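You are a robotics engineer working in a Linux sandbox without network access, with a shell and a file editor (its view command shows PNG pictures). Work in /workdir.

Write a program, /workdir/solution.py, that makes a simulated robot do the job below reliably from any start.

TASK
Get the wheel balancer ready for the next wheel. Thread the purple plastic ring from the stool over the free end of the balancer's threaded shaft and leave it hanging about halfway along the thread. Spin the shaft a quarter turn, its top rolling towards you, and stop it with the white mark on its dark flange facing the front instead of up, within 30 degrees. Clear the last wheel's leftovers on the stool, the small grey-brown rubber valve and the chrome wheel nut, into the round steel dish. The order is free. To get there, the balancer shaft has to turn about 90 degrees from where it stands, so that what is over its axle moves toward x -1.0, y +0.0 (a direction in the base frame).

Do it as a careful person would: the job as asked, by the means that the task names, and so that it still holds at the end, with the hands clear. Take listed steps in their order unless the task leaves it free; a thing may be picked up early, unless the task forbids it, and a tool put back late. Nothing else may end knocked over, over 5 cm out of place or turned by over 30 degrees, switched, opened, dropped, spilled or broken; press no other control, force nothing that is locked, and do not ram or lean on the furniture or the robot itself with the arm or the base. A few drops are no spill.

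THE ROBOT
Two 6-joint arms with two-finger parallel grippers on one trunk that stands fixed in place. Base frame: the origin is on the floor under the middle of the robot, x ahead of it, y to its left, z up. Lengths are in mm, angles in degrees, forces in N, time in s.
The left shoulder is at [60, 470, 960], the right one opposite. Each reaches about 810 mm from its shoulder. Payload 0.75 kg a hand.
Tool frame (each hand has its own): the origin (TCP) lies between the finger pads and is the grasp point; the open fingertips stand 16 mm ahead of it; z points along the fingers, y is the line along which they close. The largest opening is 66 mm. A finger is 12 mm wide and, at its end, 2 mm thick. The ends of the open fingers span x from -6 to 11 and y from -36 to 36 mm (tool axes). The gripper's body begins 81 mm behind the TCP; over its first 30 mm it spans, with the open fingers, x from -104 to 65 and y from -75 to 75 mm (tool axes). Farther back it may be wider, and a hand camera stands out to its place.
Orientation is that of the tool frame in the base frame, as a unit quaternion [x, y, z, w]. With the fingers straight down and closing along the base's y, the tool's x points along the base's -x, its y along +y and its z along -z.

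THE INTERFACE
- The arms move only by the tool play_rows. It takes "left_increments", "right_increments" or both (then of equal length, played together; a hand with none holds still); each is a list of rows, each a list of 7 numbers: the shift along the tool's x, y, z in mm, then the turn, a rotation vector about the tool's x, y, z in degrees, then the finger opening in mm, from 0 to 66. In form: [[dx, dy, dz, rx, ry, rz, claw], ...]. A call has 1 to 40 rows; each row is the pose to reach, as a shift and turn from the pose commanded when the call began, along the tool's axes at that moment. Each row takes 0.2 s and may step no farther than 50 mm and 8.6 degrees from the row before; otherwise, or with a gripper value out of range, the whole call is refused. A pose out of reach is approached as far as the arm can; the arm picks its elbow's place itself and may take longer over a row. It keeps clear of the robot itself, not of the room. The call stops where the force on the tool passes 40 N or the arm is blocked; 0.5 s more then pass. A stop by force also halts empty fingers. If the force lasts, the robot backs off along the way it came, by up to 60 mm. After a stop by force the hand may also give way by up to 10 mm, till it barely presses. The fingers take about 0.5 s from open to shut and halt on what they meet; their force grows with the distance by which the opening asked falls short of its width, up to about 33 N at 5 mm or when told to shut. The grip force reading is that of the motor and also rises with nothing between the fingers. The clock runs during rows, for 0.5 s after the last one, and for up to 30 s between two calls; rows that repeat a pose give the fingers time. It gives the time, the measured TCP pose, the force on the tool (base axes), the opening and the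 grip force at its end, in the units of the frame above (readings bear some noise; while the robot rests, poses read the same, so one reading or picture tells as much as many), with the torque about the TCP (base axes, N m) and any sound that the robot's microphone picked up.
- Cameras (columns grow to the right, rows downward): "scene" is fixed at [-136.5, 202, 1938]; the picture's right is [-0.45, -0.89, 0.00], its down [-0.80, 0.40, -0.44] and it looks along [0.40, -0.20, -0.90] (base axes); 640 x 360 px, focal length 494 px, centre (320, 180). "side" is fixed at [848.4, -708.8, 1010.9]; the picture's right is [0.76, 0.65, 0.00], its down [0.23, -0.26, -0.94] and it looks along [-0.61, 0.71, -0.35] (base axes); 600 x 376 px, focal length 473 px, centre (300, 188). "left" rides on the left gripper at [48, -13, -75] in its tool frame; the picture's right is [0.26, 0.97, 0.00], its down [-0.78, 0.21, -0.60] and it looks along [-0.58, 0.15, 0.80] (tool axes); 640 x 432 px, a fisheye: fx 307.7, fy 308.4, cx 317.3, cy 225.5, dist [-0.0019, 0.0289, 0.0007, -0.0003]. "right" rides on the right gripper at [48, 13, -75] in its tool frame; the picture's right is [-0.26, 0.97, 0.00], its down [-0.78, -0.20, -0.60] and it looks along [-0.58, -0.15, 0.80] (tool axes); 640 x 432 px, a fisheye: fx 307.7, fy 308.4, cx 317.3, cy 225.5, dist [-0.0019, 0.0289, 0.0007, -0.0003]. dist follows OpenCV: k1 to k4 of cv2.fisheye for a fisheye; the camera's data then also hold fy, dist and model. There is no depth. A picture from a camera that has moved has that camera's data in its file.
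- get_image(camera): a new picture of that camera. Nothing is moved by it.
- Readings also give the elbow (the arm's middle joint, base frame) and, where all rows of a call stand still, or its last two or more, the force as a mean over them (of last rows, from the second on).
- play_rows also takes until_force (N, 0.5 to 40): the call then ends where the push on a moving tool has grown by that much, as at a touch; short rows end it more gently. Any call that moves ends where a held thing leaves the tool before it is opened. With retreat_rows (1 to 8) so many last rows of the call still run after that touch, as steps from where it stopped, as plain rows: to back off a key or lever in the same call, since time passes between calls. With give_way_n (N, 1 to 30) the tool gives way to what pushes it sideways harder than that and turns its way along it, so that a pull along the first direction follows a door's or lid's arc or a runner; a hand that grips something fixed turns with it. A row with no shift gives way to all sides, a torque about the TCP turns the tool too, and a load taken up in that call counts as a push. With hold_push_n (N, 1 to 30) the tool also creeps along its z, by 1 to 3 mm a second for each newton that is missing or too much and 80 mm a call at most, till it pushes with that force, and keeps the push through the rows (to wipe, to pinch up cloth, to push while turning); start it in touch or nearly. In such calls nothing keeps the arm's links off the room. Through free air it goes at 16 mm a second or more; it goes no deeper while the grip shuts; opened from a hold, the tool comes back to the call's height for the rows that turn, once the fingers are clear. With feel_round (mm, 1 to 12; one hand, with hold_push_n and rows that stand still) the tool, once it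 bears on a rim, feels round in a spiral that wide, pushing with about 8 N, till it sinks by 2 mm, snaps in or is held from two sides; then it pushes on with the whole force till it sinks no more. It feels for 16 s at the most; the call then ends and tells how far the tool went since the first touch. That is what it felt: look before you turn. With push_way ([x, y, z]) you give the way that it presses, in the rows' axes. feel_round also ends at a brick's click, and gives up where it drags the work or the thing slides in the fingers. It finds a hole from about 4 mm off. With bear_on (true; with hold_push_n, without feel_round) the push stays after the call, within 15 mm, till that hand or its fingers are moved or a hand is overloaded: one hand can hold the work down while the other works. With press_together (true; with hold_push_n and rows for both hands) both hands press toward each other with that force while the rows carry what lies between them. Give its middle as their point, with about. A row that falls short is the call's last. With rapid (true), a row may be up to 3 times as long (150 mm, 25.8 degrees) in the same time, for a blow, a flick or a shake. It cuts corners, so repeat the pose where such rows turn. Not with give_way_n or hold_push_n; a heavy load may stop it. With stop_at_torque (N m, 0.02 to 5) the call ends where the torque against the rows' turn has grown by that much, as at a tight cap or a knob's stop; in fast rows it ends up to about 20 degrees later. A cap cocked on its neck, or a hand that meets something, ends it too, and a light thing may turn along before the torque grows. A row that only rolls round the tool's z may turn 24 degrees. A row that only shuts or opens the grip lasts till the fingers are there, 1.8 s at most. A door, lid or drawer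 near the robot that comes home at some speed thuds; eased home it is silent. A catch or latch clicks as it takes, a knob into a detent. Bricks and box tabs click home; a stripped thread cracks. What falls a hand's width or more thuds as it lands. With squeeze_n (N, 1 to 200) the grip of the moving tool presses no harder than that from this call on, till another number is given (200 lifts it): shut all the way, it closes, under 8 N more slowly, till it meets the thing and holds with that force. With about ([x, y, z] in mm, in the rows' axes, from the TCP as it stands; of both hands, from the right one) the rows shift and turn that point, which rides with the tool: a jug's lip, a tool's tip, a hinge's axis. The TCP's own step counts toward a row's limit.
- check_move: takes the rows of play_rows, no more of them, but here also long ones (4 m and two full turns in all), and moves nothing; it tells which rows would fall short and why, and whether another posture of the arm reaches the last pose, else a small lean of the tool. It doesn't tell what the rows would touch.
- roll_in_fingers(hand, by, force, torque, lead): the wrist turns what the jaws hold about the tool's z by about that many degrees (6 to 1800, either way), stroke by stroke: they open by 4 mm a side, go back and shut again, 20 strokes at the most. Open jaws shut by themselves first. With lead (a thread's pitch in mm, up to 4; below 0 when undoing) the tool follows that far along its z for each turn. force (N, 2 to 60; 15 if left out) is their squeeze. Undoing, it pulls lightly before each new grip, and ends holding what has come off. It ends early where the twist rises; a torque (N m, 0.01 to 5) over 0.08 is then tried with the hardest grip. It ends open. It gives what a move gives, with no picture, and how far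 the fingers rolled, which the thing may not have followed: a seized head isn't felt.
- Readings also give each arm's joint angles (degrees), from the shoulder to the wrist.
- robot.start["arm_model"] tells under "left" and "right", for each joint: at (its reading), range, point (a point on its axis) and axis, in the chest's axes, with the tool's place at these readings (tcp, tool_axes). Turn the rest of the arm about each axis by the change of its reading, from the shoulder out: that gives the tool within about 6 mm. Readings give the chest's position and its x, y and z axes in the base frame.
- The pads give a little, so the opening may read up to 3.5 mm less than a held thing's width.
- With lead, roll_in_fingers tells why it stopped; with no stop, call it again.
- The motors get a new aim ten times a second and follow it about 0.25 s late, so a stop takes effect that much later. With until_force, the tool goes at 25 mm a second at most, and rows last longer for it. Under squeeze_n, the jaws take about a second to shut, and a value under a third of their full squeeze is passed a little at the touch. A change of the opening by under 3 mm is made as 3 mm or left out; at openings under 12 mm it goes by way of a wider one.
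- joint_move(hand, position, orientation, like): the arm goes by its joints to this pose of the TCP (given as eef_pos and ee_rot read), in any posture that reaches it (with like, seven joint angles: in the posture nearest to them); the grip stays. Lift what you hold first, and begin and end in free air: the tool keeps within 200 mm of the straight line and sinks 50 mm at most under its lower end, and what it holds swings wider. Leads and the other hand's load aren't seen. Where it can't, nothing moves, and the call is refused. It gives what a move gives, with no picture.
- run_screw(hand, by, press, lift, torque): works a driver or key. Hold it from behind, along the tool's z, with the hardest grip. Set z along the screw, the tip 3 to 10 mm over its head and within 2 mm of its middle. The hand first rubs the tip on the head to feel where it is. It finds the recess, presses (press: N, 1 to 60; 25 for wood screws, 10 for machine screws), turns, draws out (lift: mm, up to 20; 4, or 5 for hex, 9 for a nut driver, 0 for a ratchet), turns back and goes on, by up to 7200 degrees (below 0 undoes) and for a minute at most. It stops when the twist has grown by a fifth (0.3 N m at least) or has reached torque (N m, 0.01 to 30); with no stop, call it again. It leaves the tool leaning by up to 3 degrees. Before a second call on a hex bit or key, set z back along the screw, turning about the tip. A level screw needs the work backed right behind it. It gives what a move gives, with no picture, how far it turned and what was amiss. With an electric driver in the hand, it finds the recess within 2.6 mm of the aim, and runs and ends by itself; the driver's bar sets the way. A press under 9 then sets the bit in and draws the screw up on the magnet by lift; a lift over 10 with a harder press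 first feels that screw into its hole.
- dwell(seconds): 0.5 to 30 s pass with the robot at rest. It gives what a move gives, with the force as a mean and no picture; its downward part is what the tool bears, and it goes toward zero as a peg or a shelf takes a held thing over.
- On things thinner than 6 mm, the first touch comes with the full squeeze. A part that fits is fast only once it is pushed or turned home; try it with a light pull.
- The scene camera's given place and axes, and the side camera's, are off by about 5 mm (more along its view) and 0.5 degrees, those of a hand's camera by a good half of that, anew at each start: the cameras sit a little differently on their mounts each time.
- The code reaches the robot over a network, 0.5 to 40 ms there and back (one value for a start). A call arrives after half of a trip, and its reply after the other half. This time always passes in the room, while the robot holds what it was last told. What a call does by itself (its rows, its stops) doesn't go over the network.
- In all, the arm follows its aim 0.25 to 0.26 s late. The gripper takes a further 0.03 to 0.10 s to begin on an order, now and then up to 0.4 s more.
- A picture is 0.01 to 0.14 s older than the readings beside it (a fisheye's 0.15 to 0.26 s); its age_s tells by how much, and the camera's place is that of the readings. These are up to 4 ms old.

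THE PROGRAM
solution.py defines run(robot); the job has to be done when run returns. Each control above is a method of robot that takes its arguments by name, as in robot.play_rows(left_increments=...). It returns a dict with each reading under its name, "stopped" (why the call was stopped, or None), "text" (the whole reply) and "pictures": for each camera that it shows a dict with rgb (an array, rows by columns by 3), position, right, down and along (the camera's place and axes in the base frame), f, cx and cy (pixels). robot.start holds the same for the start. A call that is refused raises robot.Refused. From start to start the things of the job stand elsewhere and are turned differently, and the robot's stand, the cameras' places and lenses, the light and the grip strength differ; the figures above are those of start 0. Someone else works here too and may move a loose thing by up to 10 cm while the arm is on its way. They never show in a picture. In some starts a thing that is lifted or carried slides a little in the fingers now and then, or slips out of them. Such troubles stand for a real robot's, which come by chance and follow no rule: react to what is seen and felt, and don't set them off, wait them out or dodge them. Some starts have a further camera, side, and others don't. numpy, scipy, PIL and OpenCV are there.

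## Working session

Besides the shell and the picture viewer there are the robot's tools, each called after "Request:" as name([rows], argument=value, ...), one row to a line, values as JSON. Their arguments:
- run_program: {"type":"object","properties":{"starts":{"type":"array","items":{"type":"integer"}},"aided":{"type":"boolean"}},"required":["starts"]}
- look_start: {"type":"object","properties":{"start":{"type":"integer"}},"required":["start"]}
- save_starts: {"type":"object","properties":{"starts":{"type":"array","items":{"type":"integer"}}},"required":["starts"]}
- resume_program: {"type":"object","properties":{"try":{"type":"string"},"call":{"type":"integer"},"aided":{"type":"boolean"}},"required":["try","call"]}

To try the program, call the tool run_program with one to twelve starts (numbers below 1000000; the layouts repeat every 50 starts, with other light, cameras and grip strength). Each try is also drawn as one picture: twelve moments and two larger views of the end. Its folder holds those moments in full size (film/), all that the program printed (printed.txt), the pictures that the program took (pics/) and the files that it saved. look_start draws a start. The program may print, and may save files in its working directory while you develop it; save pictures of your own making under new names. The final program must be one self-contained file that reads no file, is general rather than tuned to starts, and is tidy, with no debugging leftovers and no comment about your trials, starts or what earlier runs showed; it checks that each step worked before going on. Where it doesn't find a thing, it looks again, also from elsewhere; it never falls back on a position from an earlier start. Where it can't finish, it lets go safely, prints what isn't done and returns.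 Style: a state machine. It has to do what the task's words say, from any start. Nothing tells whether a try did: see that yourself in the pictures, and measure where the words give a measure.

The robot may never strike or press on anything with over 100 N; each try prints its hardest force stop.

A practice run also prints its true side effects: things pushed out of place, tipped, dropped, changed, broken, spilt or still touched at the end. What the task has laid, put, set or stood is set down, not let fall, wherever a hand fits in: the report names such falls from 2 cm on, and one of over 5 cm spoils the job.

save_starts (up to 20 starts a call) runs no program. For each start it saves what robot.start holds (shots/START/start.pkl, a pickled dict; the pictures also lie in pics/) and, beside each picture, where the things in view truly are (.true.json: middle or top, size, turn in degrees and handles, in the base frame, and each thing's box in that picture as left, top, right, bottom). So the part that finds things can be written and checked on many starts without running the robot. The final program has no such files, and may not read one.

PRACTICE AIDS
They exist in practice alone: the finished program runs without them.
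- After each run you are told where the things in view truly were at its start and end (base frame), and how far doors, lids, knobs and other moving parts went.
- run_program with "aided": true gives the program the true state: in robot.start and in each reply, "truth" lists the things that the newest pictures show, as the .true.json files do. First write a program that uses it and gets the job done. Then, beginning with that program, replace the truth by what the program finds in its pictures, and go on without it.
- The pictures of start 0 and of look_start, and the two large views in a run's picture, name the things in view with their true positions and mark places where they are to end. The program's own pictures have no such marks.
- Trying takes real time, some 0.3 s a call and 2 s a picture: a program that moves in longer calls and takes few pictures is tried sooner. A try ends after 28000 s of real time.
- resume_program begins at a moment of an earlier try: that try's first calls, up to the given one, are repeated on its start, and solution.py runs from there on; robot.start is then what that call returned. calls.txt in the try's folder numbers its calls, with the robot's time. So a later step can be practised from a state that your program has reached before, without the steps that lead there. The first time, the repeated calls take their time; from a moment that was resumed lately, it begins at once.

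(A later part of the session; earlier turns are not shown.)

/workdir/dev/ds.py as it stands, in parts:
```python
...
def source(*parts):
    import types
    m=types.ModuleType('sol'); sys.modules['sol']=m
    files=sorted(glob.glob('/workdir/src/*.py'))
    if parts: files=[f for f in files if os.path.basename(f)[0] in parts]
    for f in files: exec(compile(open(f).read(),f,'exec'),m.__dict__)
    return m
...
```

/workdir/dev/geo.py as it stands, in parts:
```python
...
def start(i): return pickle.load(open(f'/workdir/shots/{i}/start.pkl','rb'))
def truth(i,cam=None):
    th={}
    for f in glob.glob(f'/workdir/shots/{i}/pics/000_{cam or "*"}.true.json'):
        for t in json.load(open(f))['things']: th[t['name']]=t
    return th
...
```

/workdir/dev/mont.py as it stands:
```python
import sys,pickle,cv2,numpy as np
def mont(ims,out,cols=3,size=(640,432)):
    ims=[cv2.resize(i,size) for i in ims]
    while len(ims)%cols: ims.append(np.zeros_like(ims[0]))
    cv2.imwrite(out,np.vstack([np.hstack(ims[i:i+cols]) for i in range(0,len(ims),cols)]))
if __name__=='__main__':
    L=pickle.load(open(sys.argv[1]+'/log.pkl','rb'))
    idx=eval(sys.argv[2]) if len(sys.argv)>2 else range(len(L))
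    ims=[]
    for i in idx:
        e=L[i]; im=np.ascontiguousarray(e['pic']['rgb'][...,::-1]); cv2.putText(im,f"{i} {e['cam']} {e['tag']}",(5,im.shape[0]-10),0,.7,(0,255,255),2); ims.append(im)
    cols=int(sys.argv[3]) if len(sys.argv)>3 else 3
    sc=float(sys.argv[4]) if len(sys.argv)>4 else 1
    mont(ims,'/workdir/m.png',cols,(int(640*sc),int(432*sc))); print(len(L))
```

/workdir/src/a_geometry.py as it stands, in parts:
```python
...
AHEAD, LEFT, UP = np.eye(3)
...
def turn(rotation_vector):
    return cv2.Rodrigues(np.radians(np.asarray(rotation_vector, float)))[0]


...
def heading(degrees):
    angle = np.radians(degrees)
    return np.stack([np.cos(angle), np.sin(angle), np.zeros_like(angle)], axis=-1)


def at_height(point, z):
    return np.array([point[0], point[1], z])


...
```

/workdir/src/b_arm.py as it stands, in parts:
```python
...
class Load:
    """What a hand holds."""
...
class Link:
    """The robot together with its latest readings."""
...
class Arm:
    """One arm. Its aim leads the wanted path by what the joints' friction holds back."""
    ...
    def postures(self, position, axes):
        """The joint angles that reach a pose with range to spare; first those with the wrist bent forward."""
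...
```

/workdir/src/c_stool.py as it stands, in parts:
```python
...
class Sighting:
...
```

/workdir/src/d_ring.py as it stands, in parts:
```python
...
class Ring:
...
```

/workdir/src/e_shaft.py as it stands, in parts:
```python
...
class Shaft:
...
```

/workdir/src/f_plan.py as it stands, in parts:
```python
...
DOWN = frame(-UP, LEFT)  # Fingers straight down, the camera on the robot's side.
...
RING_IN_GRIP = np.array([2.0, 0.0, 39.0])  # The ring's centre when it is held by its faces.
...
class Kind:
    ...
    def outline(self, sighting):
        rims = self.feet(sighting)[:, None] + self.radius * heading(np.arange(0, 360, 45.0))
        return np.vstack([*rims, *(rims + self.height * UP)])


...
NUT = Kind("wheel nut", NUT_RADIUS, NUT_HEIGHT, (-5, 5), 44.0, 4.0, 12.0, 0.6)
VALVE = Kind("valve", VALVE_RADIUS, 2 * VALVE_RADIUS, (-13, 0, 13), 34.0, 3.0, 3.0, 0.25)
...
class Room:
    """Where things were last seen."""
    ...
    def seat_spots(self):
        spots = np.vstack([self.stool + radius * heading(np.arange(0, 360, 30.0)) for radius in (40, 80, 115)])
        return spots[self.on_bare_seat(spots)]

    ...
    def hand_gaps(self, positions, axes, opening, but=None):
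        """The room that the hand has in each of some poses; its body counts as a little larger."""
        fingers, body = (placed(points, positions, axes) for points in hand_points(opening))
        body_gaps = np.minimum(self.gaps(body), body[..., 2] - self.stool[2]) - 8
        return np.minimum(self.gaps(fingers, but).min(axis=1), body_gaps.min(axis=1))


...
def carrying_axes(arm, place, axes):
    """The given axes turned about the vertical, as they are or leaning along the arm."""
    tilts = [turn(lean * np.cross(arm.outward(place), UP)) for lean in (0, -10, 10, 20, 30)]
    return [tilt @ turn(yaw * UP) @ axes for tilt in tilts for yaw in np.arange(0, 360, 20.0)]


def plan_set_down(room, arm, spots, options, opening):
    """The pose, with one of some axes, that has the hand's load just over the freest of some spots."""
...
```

```bash
cd /workdir && cat > dev/t_putback.py <<'EOF'
from ds import *
import geo,time
S=source(); globals().update({k:v for k,v in S.__dict__.items() if not k.startswith('_')})
class R: pass
bad=[]
for i in range(50):
    r=R(); r.start=geo.start(i); L=Link(r); La=Arm(L,'left'); T=geo.truth(i)
    X,P=T['balancer shaft']['pivot'][:2]
    room=Room(Shaft(np.array([X,P-170,700.]),LEFT),np.array([X-20,P-560,635.]),at_height(T['steel parts dish']['centre'],635.))
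    for k,n in((VALVE,'perished snap-in valve'),(NUT,'chrome wheel nut')):
        room.on_seat[k]=Sighting(at_height(T[n]['centre'],635.),1,heading(np.float64(T[n]['yaw']+90)) if k is VALVE else None)
    rest=turn(-float(sys.argv[1])*AHEAD)@DOWN
    La.load=Load(Ring(RING_IN_GRIP,-LEFT,1.0).outline(),rest)
    L.readings=dict(L.readings,left_ee_rot=Rotation.from_matrix(turn(-50*AHEAD)@DOWN).as_quat(),left_eef_pos=room.stool+[0,150,170])
    try:
        t=time.time(); p,A=plan_set_down(room,La,room.seat_spots(),carrying_axes(La,room.stool,rest),28)
        c=p+A@RING_IN_GRIP
        print(i,room.stool[:2],'ring at',c-room.stool,'tilt',round(np.degrees(np.arccos(abs(A[2,1])))),'gap',room.hand_gaps(p[None],A[None],28).round(),La.postures(p,A)[0].round(),round(time.time()-t,1))
    except Setback as e: print(i,room.stool[:2],'FAIL'); bad.append(i)
print(bad)
EOF
cd dev && python3 t_putback.py 50
```

```text
0 [ 400. -300.] FAIL
1 [ 400. -300.] FAIL
2 [ 350. -300.] FAIL
3 [ 450. -200.] ring at [-99.6  57.5  33.2] tilt 50 gap [42.] [62. 63. 66. 31. 12. 55.] 0.3
4 [ 400. -250.] ring at [-57.5  99.6  33.1] tilt 50 gap [-1.] [ 70.  65.  62. -46.  21. 148.] 0.5
5 [ 450. -250.] FAIL
6 [ 400. -300.] FAIL
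7 [ 400. -250.] ring at [-57.5  99.6  33.1] tilt 50 gap [-2.] [ 71.  65.  62. -46.  21. 148.] 0.8
8 [ 400. -300.] FAIL
9 [ 400. -250.] ring at [-57.5  99.6  33.1] tilt 50 gap [-1.] [ 70.  65.  62. -46.  21. 148.] 0.5
10 [ 500. -150.] ring at [-99.6  57.5  29.2] tilt 40 gap [21.] [ 48.  66.  69.  84.  31. -23.] 0.2
11 [ 450. -250.] FAIL
12 [ 500. -150.] ring at [-99.6  57.5  29.2] tilt 40 gap [21.] [ 48.  66.  69.  84.  31. -23.] 0.3
13 [ 350. -300.] FAIL
14 [ 400. -250.] ring at [-57.5  99.6  33.1] tilt 50 gap [-2.] [ 71.  65.  62. -46.  21. 148.] 0.8
15 [ 400. -250.] ring at [-57.5  99.6  33.1] tilt 50 gap [-1.] [ 70.  65.  62. -46.  21. 148.] 0.5
16 [ 400. -200.] ring at [-99.6  57.5  29.2] tilt 40 gap [21.] [ 61.  63.  75. 101.  23. -32.] 0.2
17 [ 400. -300.] FAIL
18 [ 400. -300.] FAIL
19 [ 400. -200.] ring at [-99.6  57.5  29.2] tilt 40 gap [21.] [ 61.  63.  75. 101.  23. -32.] 0.3
20 [ 400. -250.] ring at [-57.5  99.6  33.1] tilt 50 gap [-1.] [ 70.  65.  62. -46.  21. 148.] 0.6
21 [ 400. -200.] ring at [-99.6  57.5  29.2] tilt 40 gap [21.] [ 61.  63.  75. 101.  23. -32.] 0.3
22 [ 400. -200.] ring at [-99.6  57.5  29.2] tilt 40 gap [21.] [ 61.  63.  75. 101.  23. -32.] 0.3
23 [ 400. -200.] ring at [-99.6  57.5  29.2] tilt 40 gap [21.] [ 61.  63.  75. 101.  23. -32.] 0.2
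24 [ 400. -250.] ring at [-57.5  99.6  33.1] tilt 50 gap [-1.] [ 70.  65.  62. -46.  21. 148.] 0.6
25 [ 350. -250.] FAIL
26 [ 400. -200.] ring at [-99.6  57.5  29.2] tilt 40 gap [21.] [ 61.  63.  75. 101.  23. -32.] 0.3
27 [ 400. -250.] ring at [-57.5  99.6  33.1] tilt 50 gap [-1.] [ 70.  65.  62. -46.  21. 148.] 0.5
28 [ 500. -150.] ring at [-99.6  57.5  29.2] tilt 40 gap [21.] [ 48.  66.  69.  84.  31. -23.] 0.3
29 [ 450. -250.] FAIL
30 [ 450. -200.] ring at [-99.6  57.5  33.2] tilt 50 gap [42.] [62. 63. 66. 31. 12. 55.] 0.6
31 [ 450. -200.] ring at [-99.6  57.5  33.2] tilt 50 gap [42.] [62. 63. 66. 31. 12. 55.] 0.4
32 [ 400. -250.] ring at [-57.5  99.6  33.1] tilt 50 gap [-1.] [ 70.  65.  62. -46.  21. 148.] 0.9
33 [ 350. -250.] FAIL
34 [ 400. -200.] ring at [-99.6  57.5  29.2] tilt 40 gap [21.] [ 61.  63.  75. 101.  23. -32.] 0.3
35 [ 400. -250.] ring at [-57.5  99.6  33.1] tilt 50 gap [-2.] [ 71.  65.  62. -46.  21. 148.] 0.8
36 [ 350. -250.] FAIL
37 [ 400. -300.] FAIL
38 [ 400. -300.] FAIL
39 [ 400. -200.] ring at [-99.6  57.5  29.2] tilt 40 gap [21.] [ 61.  63.  75. 101.  23. -32.] 0.3
40 [ 350. -250.] FAIL
41 [ 500. -150.] ring at [-99.6  57.5  29.2] tilt 40 gap [21.] [ 48.  66.  69.  84.  31. -23.] 0.3
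42 [ 450. -200.] ring at [-99.6  57.5  33.2] tilt 50 gap [42.] [62. 63. 66. 31. 12. 55.] 0.4
43 [ 400. -200.] ring at [-99.6  57.5  29.2] tilt 40 gap [21.] [ 61.  63.  75. 101.  23. -32.] 0.3
44 [ 450. -200.] ring at [-99.6  57.5  33.2] tilt 50 gap [42.] [62. 63. 66. 31. 12. 55.] 0.5
45 [ 400. -250.] ring at [-57.5  99.6  33.1] tilt 50 gap [-2.] [ 71.  65.  62. -46.  21. 148.] 0.6
46 [ 400. -250.] ring at [-57.5  99.6  33.1] tilt 50 gap [-1.] [ 70.  65.  62. -46.  21. 148.] 0.5
47 [ 400. -250.] ring at [-57.5  99.6  33.1] tilt 50 gap [-1.] [ 70.  65.  62. -46.  21. 148.] 0.6
48 [ 400. -250.] ring at [-57.5  99.6  33.1] tilt 50 gap [-1.] [ 71.  65.  62. -46.  21. 148.] 0.5
49 [ 450. -200.] ring at [-99.6  57.5  33.2] tilt 50 gap [42.] [62. 63. 66. 31. 12. 55.] 0.4
[0, 1, 2, 5, 6, 8, 11, 13, 17, 18, 25, 29, 33, 36, 37, 38, 40]
```

```bash
cd /workdir/dev && cat > t_putback2.py <<'EOF'
from ds import *
import geo,time
S=source(); globals().update({k:v for k,v in S.__dict__.items() if not k.startswith('_')})
class R: pass
for i in (0,2,5,25,4):
    r=R(); r.start=geo.start(i); L=Link(r); La=Arm(L,'left'); T=geo.truth(i)
    X,P=T['balancer shaft']['pivot'][:2]
    room=Room(Shaft(np.array([X,P-170,700.]),LEFT),np.array([X-20,P-560,635.]),at_height(T['steel parts dish']['centre'],635.))
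    out=Ring(RING_IN_GRIP,-LEFT,1.0).outline()
    print(i,room.stool)
    for tilt in (30,35,40,45,50,60,70):
        best=[]
        for hd in range(75,150,15):
            spot=room.stool+120*heading(float(hd))
            for yaw in range(-40,61,10):
                A=turn(yaw*UP)@turn(-tilt*AHEAD)@DOWN
                p=spot-A@RING_IN_GRIP; p[2]+=637-(p+out@A.T)[:,2].min()
                J=La.postures(p,A)
                if J:
                    best.append((round(float(min(room.hand_gaps(np.array([p,p+55*UP]),np.array([A,A]),28).min(),10))),round(J[0][4]),hd,yaw,round(J[0][2])))
        print('  tilt',tilt,len(best),sorted(best)[::-1][:3], max(best,key=lambda b:b[1]) if best else '')
EOF
python3 t_putback2.py
```

```text
0 [ 400. -300.  635.]
  tilt 30 0 [] 
  tilt 35 0 [] 
  tilt 40 0 [] 
  tilt 45 0 [] 
  tilt 50 0 [] 
  tilt 60 0 [] 
  tilt 70 0 [] 
2 [ 350. -300.  635.]
  tilt 30 0 [] 
  tilt 35 0 [] 
  tilt 40 0 [] 
  tilt 45 0 [] 
  tilt 50 0 [] 
  tilt 60 0 [] 
  tilt 70 0 [] 
5 [ 450. -250.  635.]
  tilt 30 0 [] 
  tilt 35 0 [] 
  tilt 40 0 [] 
  tilt 45 0 [] 
  tilt 50 0 [] 
  tilt 60 0 [] 
  tilt 70 0 [] 
25 [ 350. -250.  635.]
  tilt 30 21 [(10, 34, 105, 0, 58), (10, 32, 120, 0, 59), (5, 27, 120, 10, 62)] (-37, 38, 120, 50, 55)
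  tilt 35 28 [(10, 34, 120, -10, 59), (9, 25, 120, 0, 65), (4, 36, 105, -10, 57)] (4, 36, 105, -10, 57)
  tilt 40 27 [(9, 29, 135, -10, 61), (4, 19, 135, 0, 67), (3, 30, 120, -10, 64)] (-4, 33, 105, -10, 62)
  tilt 45 30 [(10, 27, 135, -10, 65), (-2, 17, 135, 0, 71), (-10, 29, 120, -10, 67)] (-17, 32, 105, -10, 65)
  tilt 50 27 [(-6, 19, 135, 0, 74), (-16, 30, 120, -10, 69), (-16, -12, 120, 20, 81)] (-16, 30, 120, -10, 69)
  tilt 60 11 [(-17, -28, 135, 10, 81), (-30, -30, 120, 10, 83), (-31, -29, 120, 20, 85)] (-35, -27, 90, 30, 82)
  tilt 70 0 [] 
4 [ 400. -250.  635.]
  tilt 30 2 [(10, 30, 120, 30, 54), (4, 30, 120, 20, 54)] (4, 30, 120, 20, 54)
  tilt 35 10 [(10, 24, 105, 40, 59), (10, 20, 120, 30, 62), (8, 22, 135, 20, 58)] (-12, 27, 105, 10, 57)
  tilt 40 16 [(10, 16, 105, 40, 65), (10, 11, 120, 30, 67), (5, 17, 135, 10, 62)] (2, 25, 105, 50, 61)
  tilt 45 16 [(8, -5, 120, 30, 72), (8, -12, 105, 40, 69), (4, 3, 135, 20, 69)] (-22, 17, 105, 10, 67)
  tilt 50 14 [(4, -7, 135, 20, 72), (1, 14, 105, 40, 73), (-2, -10, 120, 30, 75)] (-32, 18, 105, 10, 70)
  tilt 60 0 [] 
  tilt 70 0 [] 
```

```bash
cd /workdir && wc -l src/*.py && cat build.sh && cat src/a_geometry.py src/b_arm.py
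```

```text
  208 src/a_geometry.py
  255 src/b_arm.py
  230 src/c_stool.py
   94 src/d_ring.py
  141 src/e_shaft.py
  217 src/f_plan.py
  498 src/g_job.py
 1643 total
#!/bin/bash
# build.sh [dev [extra]]
cd /workdir
if [ -z "$1" ]; then cat src/*.py > solution.py; else cat src/*.py dev/rec.py $2 > solution.py; fi
python3 -c "import solution" && rm -rf __pycache__ && wc -l solution.py
import enum
import itertools
from dataclasses import dataclass, field

import cv2
import numpy as np
from scipy import ndimage
from scipy.optimize import least_squares
from scipy.spatial.transform import Rotation

# Lengths are in mm and angles in degrees.
AHEAD, LEFT, UP = np.eye(3)

# The things of the job.
STOOL_RADIUS, STOOL_HEIGHT = 164.0, 635.0
DISH_RADIUS, DISH_BORE, DISH_HEIGHT, DISH_FLOOR = 60.0, 47.0, 50.0, 14.0
NUT_RADIUS, NUT_HEIGHT = 11.0, 30.0
VALVE_RADIUS, VALVE_LENGTH = 9.0, 44.0
RING_BORE, RING_WALL, RING_LIP, RING_HEIGHT, RING_LIP_HEIGHT = 29.25, 34.25, 37.0, 9.0, 2.0
SHAFT_RADIUS, SHAFT_END_RADIUS, SHAFT_HEIGHT = 18.0, 17.0, 700.0
THREAD_LENGTH, THREAD_PITCH = 250.0, 8.1
FLANGE_RADIUS, FLANGE_WIDTH = 90.0, 20.0

# The robot.
WRIST_LENGTH, ARM_LENGTH, BENT_ARM_LENGTH = 200.0, 600.0, 550.0
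CAMERA_PLACE = np.array([48.0, 13.0, -75.0])
FINGER_COLOUR = np.array([0.975, 1.0, 1.045], np.float32)
WIDE_OPEN, FULL_SQUEEZE = 66.0, 200.0
PLATFORM_FRONT, PLATFORM_UNDERSIDE, PLATFORM_TOP = 180.0, 780.0, 838.0


# ---------------------------------------------------------------- geometry

def norm(vector):
    return float(np.linalg.norm(vector))


def unit(vectors):
    vectors = np.asarray(vectors, float)
    return vectors / np.linalg.norm(vectors, axis=-1, keepdims=True)


def across(vector, axis):
    """The part of a vector that is square to a unit axis."""
    return vector - np.multiply.outer(vector @ axis, axis)


def turn(rotation_vector):
    return cv2.Rodrigues(np.radians(np.asarray(rotation_vector, float)))[0]


def turn_of(matrix):
    return Rotation.from_matrix(matrix).as_rotvec(degrees=True)


def frame(z, y):
    """Axes with the given z and a y as near to the given one as can be."""
    z = unit(z)
    y = unit(across(np.asarray(y, float), z))
    return np.column_stack([np.cross(y, z), y, z])


def heading(degrees):
    angle = np.radians(degrees)
    return np.stack([np.cos(angle), np.sin(angle), np.zeros_like(angle)], axis=-1)


def at_height(point, z):
    return np.array([point[0], point[1], z])


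def robust_fit(residuals, spread, scales, start=None):
    """Least squares that shrugs off outliers, each unknown having a zero-mean prior."""
    spread = np.asarray(spread, float)
    x = np.zeros(len(spread)) if start is None else start
    for scale in scales:
        def weighted(x):
            r = residuals(x) / scale
            return np.concatenate([np.sign(r) * np.sqrt(np.log1p(r * r)), x / spread])

        def slopes(x):
            base = weighted(x)
            return np.column_stack([(weighted(x + step) - base) / 0.05 for step in 0.05 * np.eye(len(x))])

        x = least_squares(weighted, x, slopes, max_nfev=15, ftol=1e-4).x
    return x


# ---------------------------------------------------------------- hand cameras

def sample(image, pixels, outside=0.0):
    """Interpolated image values at an array of (column, row) positions."""
    shape = pixels.shape[:-1]
    grid = np.asarray(pixels, np.float32).reshape(-1, shape[-1], 2)
    values = cv2.remap(image, grid, None, cv2.INTER_LINEAR, borderValue=(outside,) * 4)
    return values.reshape(shape + image.shape[2:])


def blur(image, sigma):
    return cv2.GaussianBlur(image, (0, 0), sigma)


def finger_points(opening, side):
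    """Points round one finger, in the tool frame."""
    sections = np.array([(16, -4, 9, 2), (-10, -10, 14, 14), (-44, -11, 24, 20), (-50, -12, 29, 24),
                         (-80, -14, 29, 24)], float)
    z = np.array([16, 10, 4, -3, -10, -20, -31, -44, -50, -62, -80.0])
    back, front, thick = (np.interp(-z, -sections[:, 0], sections[:, k]) for k in (1, 2, 3))
    return np.stack([np.column_stack([x, side * (opening / 2 + y), z])
                     for x in (back, front) for y in (0 * z, thick)], axis=1)


class View:
    """A fisheye picture, with the camera's pose and that of the hand that carries it."""

    def __init__(self, picture, tool, tool_axes, opening):
        self.rgb = np.asarray(picture["rgb"], np.float32)
        self.focal = np.array([picture["f"], picture["fy"]])
        self.centre = np.array([picture["cx"], picture["cy"]])
        self.distortion = np.r_[np.asarray(picture["dist"], float)[::-1], 1.0]
        self.position = np.array(picture["position"], float)
        self.axes = frame(picture["along"], picture["down"])
        self.tool, self.tool_axes, self.opening = tool, tool_axes, opening

    def project(self, points):
        local = (points - self.position) @ self.axes
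        radius = np.hypot(local[..., 0], local[..., 1]) + 1e-9
        angle = np.arctan2(radius, local[..., 2])
        stretch = angle * np.polyval(self.distortion, angle * angle) / radius
        return self.centre + self.focal * local[..., :2] * stretch[..., None]

    def rays(self, pixels):
        offset = (pixels - self.centre) / self.focal
        radius = np.linalg.norm(offset, axis=-1, keepdims=True) + 1e-12
        angle = radius
        for _ in range(8):
            angle = radius / np.polyval(self.distortion, angle * angle)
        return np.concatenate([np.sin(angle) * offset / radius, np.cos(angle)], axis=-1) @ self.axes.T

    def on_plane(self, pixels, z):
        rays = self.rays(pixels)
        return self.position + rays * (z - self.position[2]) / rays[..., 2:]

    def from_tool(self, points):
        return self.tool + points @ self.tool_axes.T

    def to_tool(self, points):
        return (points - self.tool) @ self.tool_axes

    def fingers(self):
        mask = np.zeros(self.rgb.shape[:2], np.uint8)
        for side in (-1, 1):
            pixels = self.project(self.from_tool(finger_points(self.opening, side)))
            for upper, lower in zip(pixels, pixels[1:]):
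                cv2.fillConvexPoly(mask, cv2.convexHull(np.vstack([upper, lower]).astype(np.int32)), 1)
        return mask

    def clear(self, margin=6):
        """1 where the picture shows the room, 0 on the fingers and beyond the lens's rim."""
        mask = np.zeros(self.rgb.shape[:2], np.uint8)
        cv2.circle(mask, tuple(int(v) for v in self.centre), int(1.08 * self.focal[0]), 1, -1)
        return cv2.erode(mask & ~self.fingers(), np.ones((2 * margin + 1,) * 2, np.uint8)).astype(np.float32)

    def colour_cast(self):
        """The camera's gain in each colour, read off the grey fingers."""
        colours = blur(self.rgb, 3)[self.fingers() > 0]
        colours = colours[colours[:, 1] > 15]
        return np.median(colours / colours[:, 1:2], axis=0) / FINGER_COLOUR


class Mount:
    """Where a hand camera really sits, learnt from the outline of the fingertips in its pictures."""

    TIP = np.array([(-1, 0, 17), (1, 1.5, 17), (7, 0, 17), (9, 1.5, 17),
                    (-10.5, 2.6, -9.5), (-6.5, 14, -9.5), (13.6, 2.6, -9.5), (13.8, 14, -9.5)])

    def __init__(self):
        self.shifts = np.mgrid[-6.3:6.4:0.7, -6.3:6.4:0.7, -8:8.1:1].reshape(3, -1).T
        self.evidence = -0.0005 * np.sum(self.shifts ** 2, axis=1)

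    @property
    def shift(self):
        return self.shifts[np.argmax(self.evidence)]

    @property
    def known(self):
        return self.evidence.max() > 1.5

    def learn(self, view):
        light = np.log(blur(view.rgb.max(axis=-1), 1.0) + 20)
        fits = []
        for side in (-1, 1):
            corners = view.from_tool((self.TIP + [0, view.opening / 2, 0]) * [1, side, 1])
            pixels = view.project(corners)
            hull = cv2.convexHull(pixels.astype(np.float32), returnPoints=False)[:, 0]
            points, normals = [], []
            for a, b in zip(hull, np.roll(hull, -1)):
                edge = pixels[b] - pixels[a]
                for share in np.arange(2, norm(edge) - 2, 4) / norm(edge) if min(a, b) < 4 else []:
                    points.append(corners[a] + share * (corners[b] - corners[a]))
                    normals.append(unit([edge[1], -edge[0]]))
            pixels = view.project(np.array(points) - (self.shifts @ view.tool_axes.T)[:, None])
            steps = sample(light, pixels + 1.5 * np.array(normals)) - sample(light, pixels - 1.5 * np.array(normals))
            fits.append(np.mean(steps / (np.abs(steps) + 0.3), axis=1))
        if min(fit.max() for fit in fits) > 0.35:
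            self.evidence += np.mean(fits, axis=0)


# ---------------------------------------------------------------- arms

class Setback(Exception):
    """A step did not work out."""


class OutOfReach(Setback):
    """A move was not begun."""


@dataclass
class Load:
    """What a hand holds."""
    outline: np.ndarray  # Points round it, in the tool frame.
    rest_axes: np.ndarray  # Tool axes with which it can be set down.


class Link:
    """The robot together with its latest readings."""

    def __init__(self, robot):
        self.robot, self.readings = robot, robot.start

    def call(self, control, **arguments):
        try:
            self.readings = getattr(self.robot, control)(**arguments)
        except self.robot.Refused as refusal:
            raise OutOfReach(f"{control} was refused: {refusal}") from refusal
        return self.readings


class Arm:
    """One arm. Its aim leads the wanted path by what the joints' friction holds back."""

    ROWS_PER_CALL = 20
    FRICTION_LIMIT = 20.0  # The largest shortfall that is put down to friction.
    BLOCKED = 13.0  # A shortfall that is too large for a hand near its work.

    def __init__(self, link, side):
        self.link, self.side = link, side
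        start = link.robot.start
        model = start["arm_model"][side]
        chest, chest_axes = np.array(start["chest position"]), np.array(start["chest axes"])
        self.used = np.flatnonzero(np.any(model["axis"], axis=1))
        self.model_joints = np.array(model["at"])[self.used]
        self.model_axes = unit(np.array(model["axis"])[self.used] @ chest_axes)
        self.model_points = chest + np.array(model["point"])[self.used] @ chest_axes
        self.model_tool = chest + np.array(model["tcp"]) @ chest_axes
        _, tool_y, tool_z = np.array(model["tool_axes"]) @ chest_axes
        self.model_tool_axes = frame(tool_z, tool_y)
        self.lower, self.upper = np.array(model["range"])[self.used].T
        self.shoulder = self.model_points[1]
        self.lead = {+1: np.array([0.2, 0.1, 0.5, 0.0, 0.25, 0.0]),
                     -1: np.array([-0.2, -1.5, -0.4, 0.0, -0.35, 0.0])}
        self.aim = self.position, self.axes
        self.claw = WIDE_OPEN
        self.load = None
        self.mount, self.colour_cast = Mount(), None

    def reading(self, name):
        return np.array(self.link.readings[f"{self.side}_{name}"], float)

    @property
    def position(self):
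        return self.reading("eef_pos")

    @property
    def axes(self):
        return Rotation.from_quat(self.reading("ee_rot")).as_matrix()

    @property
    def opening(self):
        return float(self.reading("width"))

    @property
    def joints(self):
        return self.inverse(self.position, self.axes, self.reading("joint angles")[self.used])[0]

    def forward(self, joints):
        """The tool's pose, and its change per degree of each joint."""
        rotation, shift, axes, points = np.eye(3), np.zeros(3), [], []
        for axis, point, angle in zip(self.model_axes, self.model_points, joints - self.model_joints):
            axes.append(rotation @ axis)
            points.append(rotation @ point + shift)
            rotation = rotation @ turn(axis * angle)
            shift = points[-1] - rotation @ point
        position = rotation @ self.model_tool + shift
        jacobian = np.hstack([np.radians(np.cross(axes, position - np.array(points))), axes]).T
        return position, rotation @ self.model_tool_axes, jacobian

    def inverse(self, position, axes, joints):
        """The joint angles for a pose, found from the given ones, and how far they miss it."""
        weights = np.array([1, 1, 1, 3, 3, 3.0])
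        for _ in range(25):
            p, a, jacobian = self.forward(joints)
            error = weights * np.r_[position - p, turn_of(axes @ a.T)]
            if norm(error) < 0.1:
                break
            jacobian = weights[:, None] * jacobian
            step = np.linalg.solve(jacobian.T @ jacobian + 0.05 * np.eye(6), jacobian.T @ error)
            joints = np.clip(joints + step * min(1.0, 25 / np.abs(step).max()), self.lower, self.upper)
        return joints, norm(error)

    def outward(self, point):
        """The level direction from the shoulder to a point."""
        return unit(across(point - self.shoulder, UP))

    def postures(self, position, axes):
        """The joint angles that reach a pose with range to spare; first those with the wrist bent forward."""
        wrist = position - WRIST_LENGTH * axes[:, 2]
        if norm(wrist - self.shoulder) > ARM_LENGTH:
            return []
        bearing = np.cross(self.outward(self.model_tool), self.outward(wrist)) @ self.model_axes[0]
        for bend in (50, -40):
            joints = np.array([self.model_joints[0] + np.degrees(np.arcsin(bearing)), 40, 90, 0, bend, 0.0])
            _, reached, jacobian = self.forward(joints)
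            roll = np.degrees(np.arctan2(axes[:, 1] @ -reached[:, 0], axes[:, 1] @ reached[:, 1]))
            joints[5] = np.clip(roll * np.sign(jacobian[3:, 5] @ reached[:, 2]), -170, 170)
            joints, miss = self.inverse(position, axes, joints)
            if miss < 1:
                twin = (joints * [1, 1, 1, 1, -1, 1] + [180, 180, 180, 0, 180, 0]) % 360 - 180
                lower, upper = self.lower + [5, 4, 42, 50, 5, 15], self.upper - [5, 4, 15, 50, 5, 15]
                return sorted((j for j in (joints, twin) if np.all((j > lower) & (j < upper))), key=lambda j: -j[4])
        return []

    def reaches(self, positions, axes):
        """Whether the hand can work at all these places, its wrist well bent."""
        return all(any(joints[4] > 10 for joints in self.postures(p, axes)) for p in positions)

    def posture(self, position, axes):
        for joints in self.postures(position, axes):
            return joints
        raise OutOfReach(f"the {self.side} arm cannot reach {position.round()}")

    def follow(self, poses, hold=2, learn=True):
        """Lead the tool through poses that lie close together."""
        joints = turning_point = self.joints
        lead = self.inverse(*self.aim, joints)[0] - joints
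        way, aims = np.zeros(6), []
        for position, axes in poses:
            joints, miss = self.inverse(position, axes, joints)
            if miss > 8:
                raise OutOfReach(f"the {self.side} arm cannot reach {position.round()}")
            moving = np.abs(joints - turning_point) > 0.12
            way = np.where(moving, np.sign(joints - turning_point), way)
            turning_point = np.where(moving, joints, turning_point)
            lead = np.select([way > 0, way < 0], [self.lead[+1], self.lead[-1]], lead)
            aims.append(self.forward(np.clip(joints + lead, self.lower, self.upper))[:2])
        self.play(aims + aims[-1:] * hold)
        if learn and norm(position - self.position) < self.FRICTION_LIMIT:
            reached = self.joints
            shortfall = np.clip(joints - reached, -1.0, 1.0) * [1, 1, 1, 0, 1, 0]
            for sign in (+1, -1):
                self.lead[sign] += np.where(way == sign, 0.6 * shortfall, 0)
                self.lead[sign] = sign * np.clip(sign * self.lead[sign], -1.0, 3.0)

    def play(self, aims, **options):
        """Send aims as rows, splitting any step that is longer than a row may be."""
        steps, (position, axes) = [], self.aim
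        for p, a in aims:
            twist = turn_of(axes.T @ a)
            parts = int(max(norm(p - position) / 45, norm(twist) / 8)) + 1
            steps += [(position + (p - position) * k / parts, axes @ turn(twist * k / parts))
                      for k in range(1, parts + 1)]
            position, axes = p, a
        for start in range(0, len(steps), self.ROWS_PER_CALL):
            batch, (position, axes) = steps[start:start + self.ROWS_PER_CALL], self.aim
            rows = [[*((p - position) @ axes).tolist(), *turn_of(axes.T @ a).tolist(), self.claw] for p, a in batch]
            reply = self.link.call("play_rows", **{f"{self.side}_increments": rows}, **options)
            self.arrive(reply, batch[-1])

    def arrive(self, reply, aim):
        reason = reply["stopped"]
        self.aim = (self.position, self.axes) if reason else aim
        if reason and "left the tool" in reason:
            self.load = None
        if reason:
            raise Setback(reason)

    def move(self, position, axes=None, pace=20.0, **options):
        """Go straight to a pose, at most `pace` mm a row."""
        start, start_axes = self.position, self.axes
        twist = np.zeros(3) if axes is None else turn_of(start_axes.T @ axes)
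        shares = self.eased(max(norm(position - start) / pace, norm(twist) / 5))
        self.follow([(start + s * (position - start), start_axes @ turn(s * twist)) for s in shares], **options)

    def overreach(self, position, axes):
        """How much farther the wrist is from the shoulder than with the elbow well bent."""
        return max(norm(position - WRIST_LENGTH * axes[:, 2] - self.shoulder) - BENT_ARM_LENGTH, 0)

    def route(self, position, axes):
        """Poses along a straight line, the hand turning the way that its joints allow and the elbow staying bent."""
        start, end = self.joints, self.posture(position, axes)
        allowed = max(self.overreach(self.position, self.axes), self.overreach(position, axes))
        poses = []
        for share in self.eased(max(norm(position - self.position) / 15, np.abs(end - start).max() / 6)):
            p, a = self.position + share * (position - self.position), self.forward(start + share * (end - start))[1]
            poses.append((p - max(self.overreach(p, a) - allowed, 0) * self.outward(p - WRIST_LENGTH * a[:, 2]), a))
        return poses

    def swing(self, position, axes):
        """Go to a pose by the joints, through free air."""
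        like = np.zeros(7)
        like[self.used] = self.posture(position, axes)
        reply = self.link.call("joint_move", hand=self.side, position=position.tolist(),
                               orientation=Rotation.from_matrix(axes).as_quat().tolist(), like=like.tolist())
        self.arrive(reply, (position, axes))

    def settle(self, position, axes, tolerance=1.5, **options):
        """Go to a pose and take out what the readings show to be left."""
        for _ in range(4):
            self.move(position, axes, **options)
            if norm(position - self.position) > self.BLOCKED:
                raise Setback(f"the {self.side} hand is blocked")
            if norm(position - self.position) < tolerance:
                return

    @staticmethod
    def eased(rows):
        """Shares of a move for each row, with a gentle start and end."""
        steps = np.ones(int(rows) + 1)
        if rows > 1.5:
            steps = np.r_[0.4, steps, 0.4]
        return np.cumsum(steps) / steps.sum()

    def grip(self, opening, squeeze=FULL_SQUEEZE):
        self.claw = float(opening)
        self.play([self.aim] * (4 if squeeze == FULL_SQUEEZE else 9), squeeze_n=squeeze)

    def look(self):
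        picture = self.link.robot.get_image(camera=self.side)["pictures"][self.side]
        view = View(picture, self.position, self.axes, self.opening)
        if self.colour_cast is None:
            self.colour_cast = view.colour_cast()
        view.rgb = view.rgb / self.colour_cast
        if self.claw > 20 and not self.mount.known:
            self.mount.learn(view)
        view.position += view.tool_axes @ self.mount.shift
        return view

    def views(self, poses):
        """A picture from each of the poses that the arm can swing to."""
        for pose in poses:
            try:
                self.swing(*pose)
            except OutOfReach:
                continue
            self.link.call("dwell", seconds=0.5)
            yield self.look()

    def viewpoint(self, eye, target, y, slant):
        """The pose that has the camera at `eye` see `target` `slant` degrees off the fingers' line."""
        mirror = 1 if self.side == "right" else -1
        axes = frame(target - eye, y) @ frame([-np.tan(np.radians(slant)), -0.13 * mirror, 1], LEFT).T
        return eye - axes @ (CAMERA_PLACE * [1, mirror, 1]), axes
```

```bash
cd /workdir && cat src/c_stool.py
```

```text
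# ---------------------------------------------------------------- seeing the stool

def disc(radius, half=None):
    """A soft-edged round stencil, its radius in pixels."""
    half = int(radius) + 1 if half is None else half
    distance = np.hypot(*np.mgrid[-half:half + 1, -half:half + 1])
    return np.clip(radius - distance + 0.5, 0, 1).astype(np.float32)


def correlate(image, stencil):
    return cv2.filter2D(np.asarray(image, np.float32), -1, stencil, borderType=cv2.BORDER_CONSTANT)


def peak(scores):
    return np.unravel_index(np.argmax(scores), scores.shape)


class Plan:
    """A view redrawn true to scale on a plane, which is level unless its second axis is given."""

    def __init__(self, view, centre, half, step, second_axis=LEFT):
        offsets = np.arange(-half, half + step / 2, step)
        self.points = centre + offsets[:, None, None] * AHEAD + offsets[None, :, None] * second_axis
        self.pixels, self.step = view.project(self.points), step
        self.rgb = sample(view.rgb, self.pixels)
        self.seen = sample(view.clear(), self.pixels) > 0.99

    def distance(self, point):
        return np.linalg.norm((self.points - point)[..., :2], axis=-1)


def brightness(plan):
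    return np.log(plan.rgb[..., 1] + plan.rgb[..., 2] + 30)


def warmth(plan):
    red, _, blue = np.moveaxis(plan.rgb, -1, 0)
    return (red - blue) / (red + blue + 20)


def spot_stool(view):
    """Roughly where the warm-coloured round seat is, or None."""
    plan = Plan(view, np.array([430.0, -260.0, STOOL_HEIGHT]), 440, 5)
    warm = warmth(plan)
    warm = np.clip((warm - np.clip(np.median(warm[plan.seen]), -0.04, 0.04) - 0.06) / 0.06, -1, 1) * plan.seen
    seat, around = disc(STOOL_RADIUS / 5, 44), disc(43, 44)
    scores = (correlate(warm + 0.5 * plan.seen, seat) - correlate(warm + plan.seen, around - seat)) / seat.sum()
    scores[plan.distance(plan.points.mean((0, 1))) > 280] = 0
    return plan.points[peak(scores)] if scores.max() > 0.15 else None


def first_edges(view, pixels, normals, reach):
    """Going outward along each normal, the first sharp edge after a smooth stretch."""
    offsets = np.arange(-reach - 6, reach + 1.0)
    lines = pixels[:, None] + offsets[:, None] * normals[:, None]
    colours = sample(np.log(blur(view.rgb, 1.0) + 20), lines)
    steps = np.linalg.norm(np.gradient(colours, axis=1), axis=-1)
    roughness = np.maximum.accumulate(steps, axis=1)[:, :-5]
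    scores = (np.minimum(steps[:, 5:], 0.12) + 0.1 * steps[:, 5:]) / (roughness + 0.03)
    best = 5 + np.clip(np.argmax(scores, axis=1), 0, scores.shape[1] - 4)
    rows = np.arange(len(pixels))[:, None]
    window = best[:, None] + np.arange(-3, 4)
    weights = steps[rows, window] ** 3 + 1e-12
    found = (offsets[window] * weights).sum(axis=1) / weights.sum(axis=1)
    clear = sample(view.clear(4), lines)[rows, window].min(axis=1) > 0.99
    return pixels + found[:, None] * normals, clear & (scores.max(axis=1) > 0.5)


def trace_disc(view, centre, radius, reaches, second_axis=LEFT):
    """An evenly coloured disc's centre and radius, from its rim; and the share of the rim that fits."""
    angles = np.radians(np.arange(0, 360, 1.5))[:, None]
    circle = np.cos(angles) * AHEAD + np.sin(angles) * second_axis

    def middle(x):
        return centre + x[0] * AHEAD + x[1] * second_axis

    def rim(x):
        return view.project(middle(x) + (radius + x[2]) * circle)

    x, support = np.zeros(3), 0.0
    for reach in reaches:
        pixels = rim(x)
        tangents = unit(np.roll(pixels, -1, axis=0) - np.roll(pixels, 1, axis=0))
        normals = np.column_stack([-tangents[:, 1], tangents[:, 0]])
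        normals *= np.sign(np.sum(normals * (pixels - pixels.mean(axis=0))))
        edges, usable = first_edges(view, pixels, normals, reach)

        def misses(x):
            return np.sum((rim(x) - edges) * normals, axis=1)[usable]

        x = robust_fit(misses, [30, 30, 1], (reach / 5, reach / 10), x)
        support = np.sum(np.abs(misses(x)) < reach / 4) / len(circle)
    return middle(x), radius + x[2], support


def find_stool(view):
    """The seat's centre, or None."""
    rough = spot_stool(view)
    if rough is None:
        return None
    centre, radius, support = trace_disc(view, rough, STOOL_RADIUS, (45, 20, 8))
    return centre if support > 0.15 and abs(radius - STOOL_RADIUS) < 12 else rough


@dataclass
class Sighting:
    centre: np.ndarray  # On what the thing rests on.
    score: float
    axis: np.ndarray = None  # The long side of a thing that lies.


def mean_over(plan, feature, region):
    """The mean of a feature over a region round each point, counting hidden parts as unknown."""
    stencil = np.asarray(region, np.float32) / np.sum(region)
    share = correlate(plan.seen, stencil)
    return np.where(share > 0.4, correlate(feature * plan.seen, stencil) / np.maximum(share, 0.4), np.nan)


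def offsets(plan, half, degrees=0.0):
    """Distances along and across a heading, for the points of a stencil."""
    count = int(half / plan.step)
    x, y = np.mgrid[-count:count + 1, -count:count + 1] * plan.step
    along = heading(degrees)
    return x * along[0] + y * along[1], y * along[0] - x * along[1]


def sectors(plan, inner, outer, count):
    x, y = offsets(plan, outer + 1)
    band = np.clip(np.minimum(np.hypot(x, y) - inner, outer - np.hypot(x, y)) / plan.step + 0.5, 0, 1)
    index = ((np.arctan2(y, x) / (2 * np.pi) + 0.5) * count).astype(int) % count
    return [band * (index == k) for k in range(count)]


def best_of(plan, scores, allowed, axis=None):
    scores = np.where(allowed(plan.points) & np.isfinite(scores), scores, -9)
    return Sighting(plan.points[peak(scores)], float(scores.max()), axis)


def find_dish(view, stool, expected=None):
    """The foot of the dish, or None. Its rim is a sharp circle with grey inside and the seat's colour outside."""
    plan = Plan(view, stool + DISH_HEIGHT * UP, 220, 1.2)
    over_seat = np.linalg.norm(view.on_plane(plan.pixels, stool[2]) - stool, axis=-1) < STOOL_RADIUS - 8
    if np.sum(plan.seen & over_seat) < 1500:
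        return None
    warm = warmth(plan)
    warm = np.clip((warm - np.percentile(warm[plan.seen & over_seat], 85)) / 0.08 + 1.3, -1, 1)
    down, right = np.gradient(blur(np.log(plan.rgb + 20), 0.8), axis=(0, 1))
    edges = np.sum((down + 1j * right) ** 2, axis=-1)
    edges *= plan.seen / (np.abs(edges) + 0.003)
    x, y = offsets(plan, 80)
    distance, twice = np.hypot(x, y), np.exp(2j * np.arctan2(y, x))

    def total(feature, band, weights=1.0):
        return correlate(feature, (band * weights / band.sum()).astype(np.float32))

    colour = total(warm * plan.seen * over_seat, np.abs(distance - 70) < 5)
    colour -= total(warm * plan.seen * over_seat, distance < 53)
    bands = [np.clip(1.8 - np.abs(distance - radius) / plan.step, 0, 1) for radius in np.arange(55, 64, 1.2)]
    circles = np.max([total(edges.real, band, twice.real) + total(edges.imag, band, twice.imag) for band in bands], 0)
    scores = (circles + 0.25 * colour) / np.sqrt(np.maximum(total(plan.seen, bands[4]), 0.4))
    dish = best_of(plan, scores, lambda p: np.linalg.norm((p - stool)[..., :2], axis=-1) < STOOL_RADIUS - 25)
    as_expected = expected is not None and norm(across(dish.centre - expected, UP)) < 25
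    return dish.centre - DISH_HEIGHT * UP if dish.score > (0.35 if as_expected else 0.55) else None


def find_standing_nut(view, centre, half, allowed):
    """A bright annulus round a dark bore."""
    plan = Plan(view, centre + NUT_HEIGHT * UP, half + 12, 0.5 + half / 400)
    light = brightness(plan)
    bore = mean_over(plan, light, disc(4.5 / plan.step))
    arcs = np.array([mean_over(plan, light, arc) for arc in sectors(plan, 6, 7.8, 8)])
    arcs = np.sort(np.where(np.isfinite(arcs), arcs, bore + 0.1), axis=0)
    nut = best_of(plan, arcs[:4].mean(axis=0) - bore, allowed)
    return Sighting(nut.centre - NUT_HEIGHT * UP, nut.score)


def find_lying_nut(view, centre, half, allowed):
    """A nut-sized oblong that is colder in colour, or brighter, than the seat on most of its sides."""
    ring = cv2.dilate(purple_region(view)[0].astype(np.float32), np.ones((7, 7)))

    def seat_likeness(plan):
        light = brightness(plan)
        glare = np.maximum(light - np.median(light[plan.seen & allowed(plan.points)].tolist() or [0]) - 0.2, 0)
        return np.where(sample(ring, plan.pixels) > 0, 0.12, np.clip(warmth(plan), -0.05, 0.12) - 0.06 * glare)

    plan = Plan(view, centre + NUT_RADIUS * UP, half + 25, 1.0)
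    likeness = seat_likeness(plan)
    core = np.max([mean_over(plan, likeness, part) for part in sectors(plan, -1, 8, 3)], axis=0)
    arcs = np.nan_to_num([mean_over(plan, likeness, arc) for arc in sectors(plan, 17, 23, 10)], nan=-1.0)
    spot = best_of(plan, np.sort(arcs, axis=0)[2] - core - np.maximum(core, 0), allowed)
    plan = Plan(view, spot.centre, 40, 0.7)
    near, likeness = plan.distance(spot.centre), seat_likeness(plan)
    chrome = np.clip((np.median(likeness[near < 7]) - likeness) / max(spot.score, 0.03) + 1.2, 0, 1)
    slant, sightings = (spot.centre - view.position) / (view.position - spot.centre)[2], []
    for degrees in np.arange(0.0, 180, 6):
        (along, side), axis = offsets(plan, 30, degrees), heading(degrees)
        beyond = np.maximum(np.abs(along) - NUT_HEIGHT / 2 - 3 * abs(slant @ axis),
                            np.abs(side) - 0.9 * NUT_RADIUS * norm(np.cross(slant, axis)))
        scores = mean_over(plan, chrome, beyond < 0) - mean_over(plan, chrome, (beyond > 0) & (beyond < 6))
        sightings.append(best_of(plan, scores, lambda p: near < 10, axis))
    nut = max(sightings, key=lambda sighting: sighting.score)
    return Sighting(nut.centre - NUT_RADIUS * UP, spot.score, nut.axis)


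def find_valve(view, centre, half, allowed, on_steel=False):
    """A green tip on a body that is paler or greyer than the seat, and darker or browner than steel."""
    def greenness(plan):
        red, green, blue = np.moveaxis(plan.rgb, -1, 0)
        green = (green - 0.55 * red - 0.45 * blue) / (red + green + blue + 30) * 10
        return np.maximum(green - np.median(green[plan.seen].tolist() or [0]), 0)

    plan = Plan(view, centre + VALVE_RADIUS * UP, half + 30, 1.2)
    green = greenness(plan)
    around = np.fmax.reduce([mean_over(plan, green, arc) for arc in sectors(plan, 11, 16, 4)])
    tip = best_of(plan, mean_over(plan, green, disc(3.5 / plan.step)) - around, allowed)
    plan = Plan(view, tip.centre, 44, 0.7)
    green, sightings = greenness(plan), []
    likeness = (brightness(plan) - 3 * warmth(plan)) * (-1 if on_steel else 1)
    for degrees in np.arange(0.0, 360, 6):
        along, side = offsets(plan, 38, degrees)
        body, width = (along > 8) & (along < 35), 4.3 + 0.15 * (along - 7)
        stem = mean_over(plan, green, (np.abs(along) < 6.5) & (np.abs(side) < 3.2))
        flanks = [mean_over(plan, likeness, body & (np.abs(k * side - width - 2) < 1.5)) for k in (-1, 1)]
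        contrast = mean_over(plan, likeness, body & (np.abs(side) < width - 1)) - np.fmax(*flanks)
        sighting = best_of(plan, stem + 1.5 * contrast, lambda p: plan.distance(tip.centre) < 6, heading(degrees))
        sightings.append(sighting)
    valve = max(sightings, key=lambda sighting: sighting.score)
    return Sighting(valve.centre + 15.5 * valve.axis - VALVE_RADIUS * UP, tip.score, valve.axis)
```

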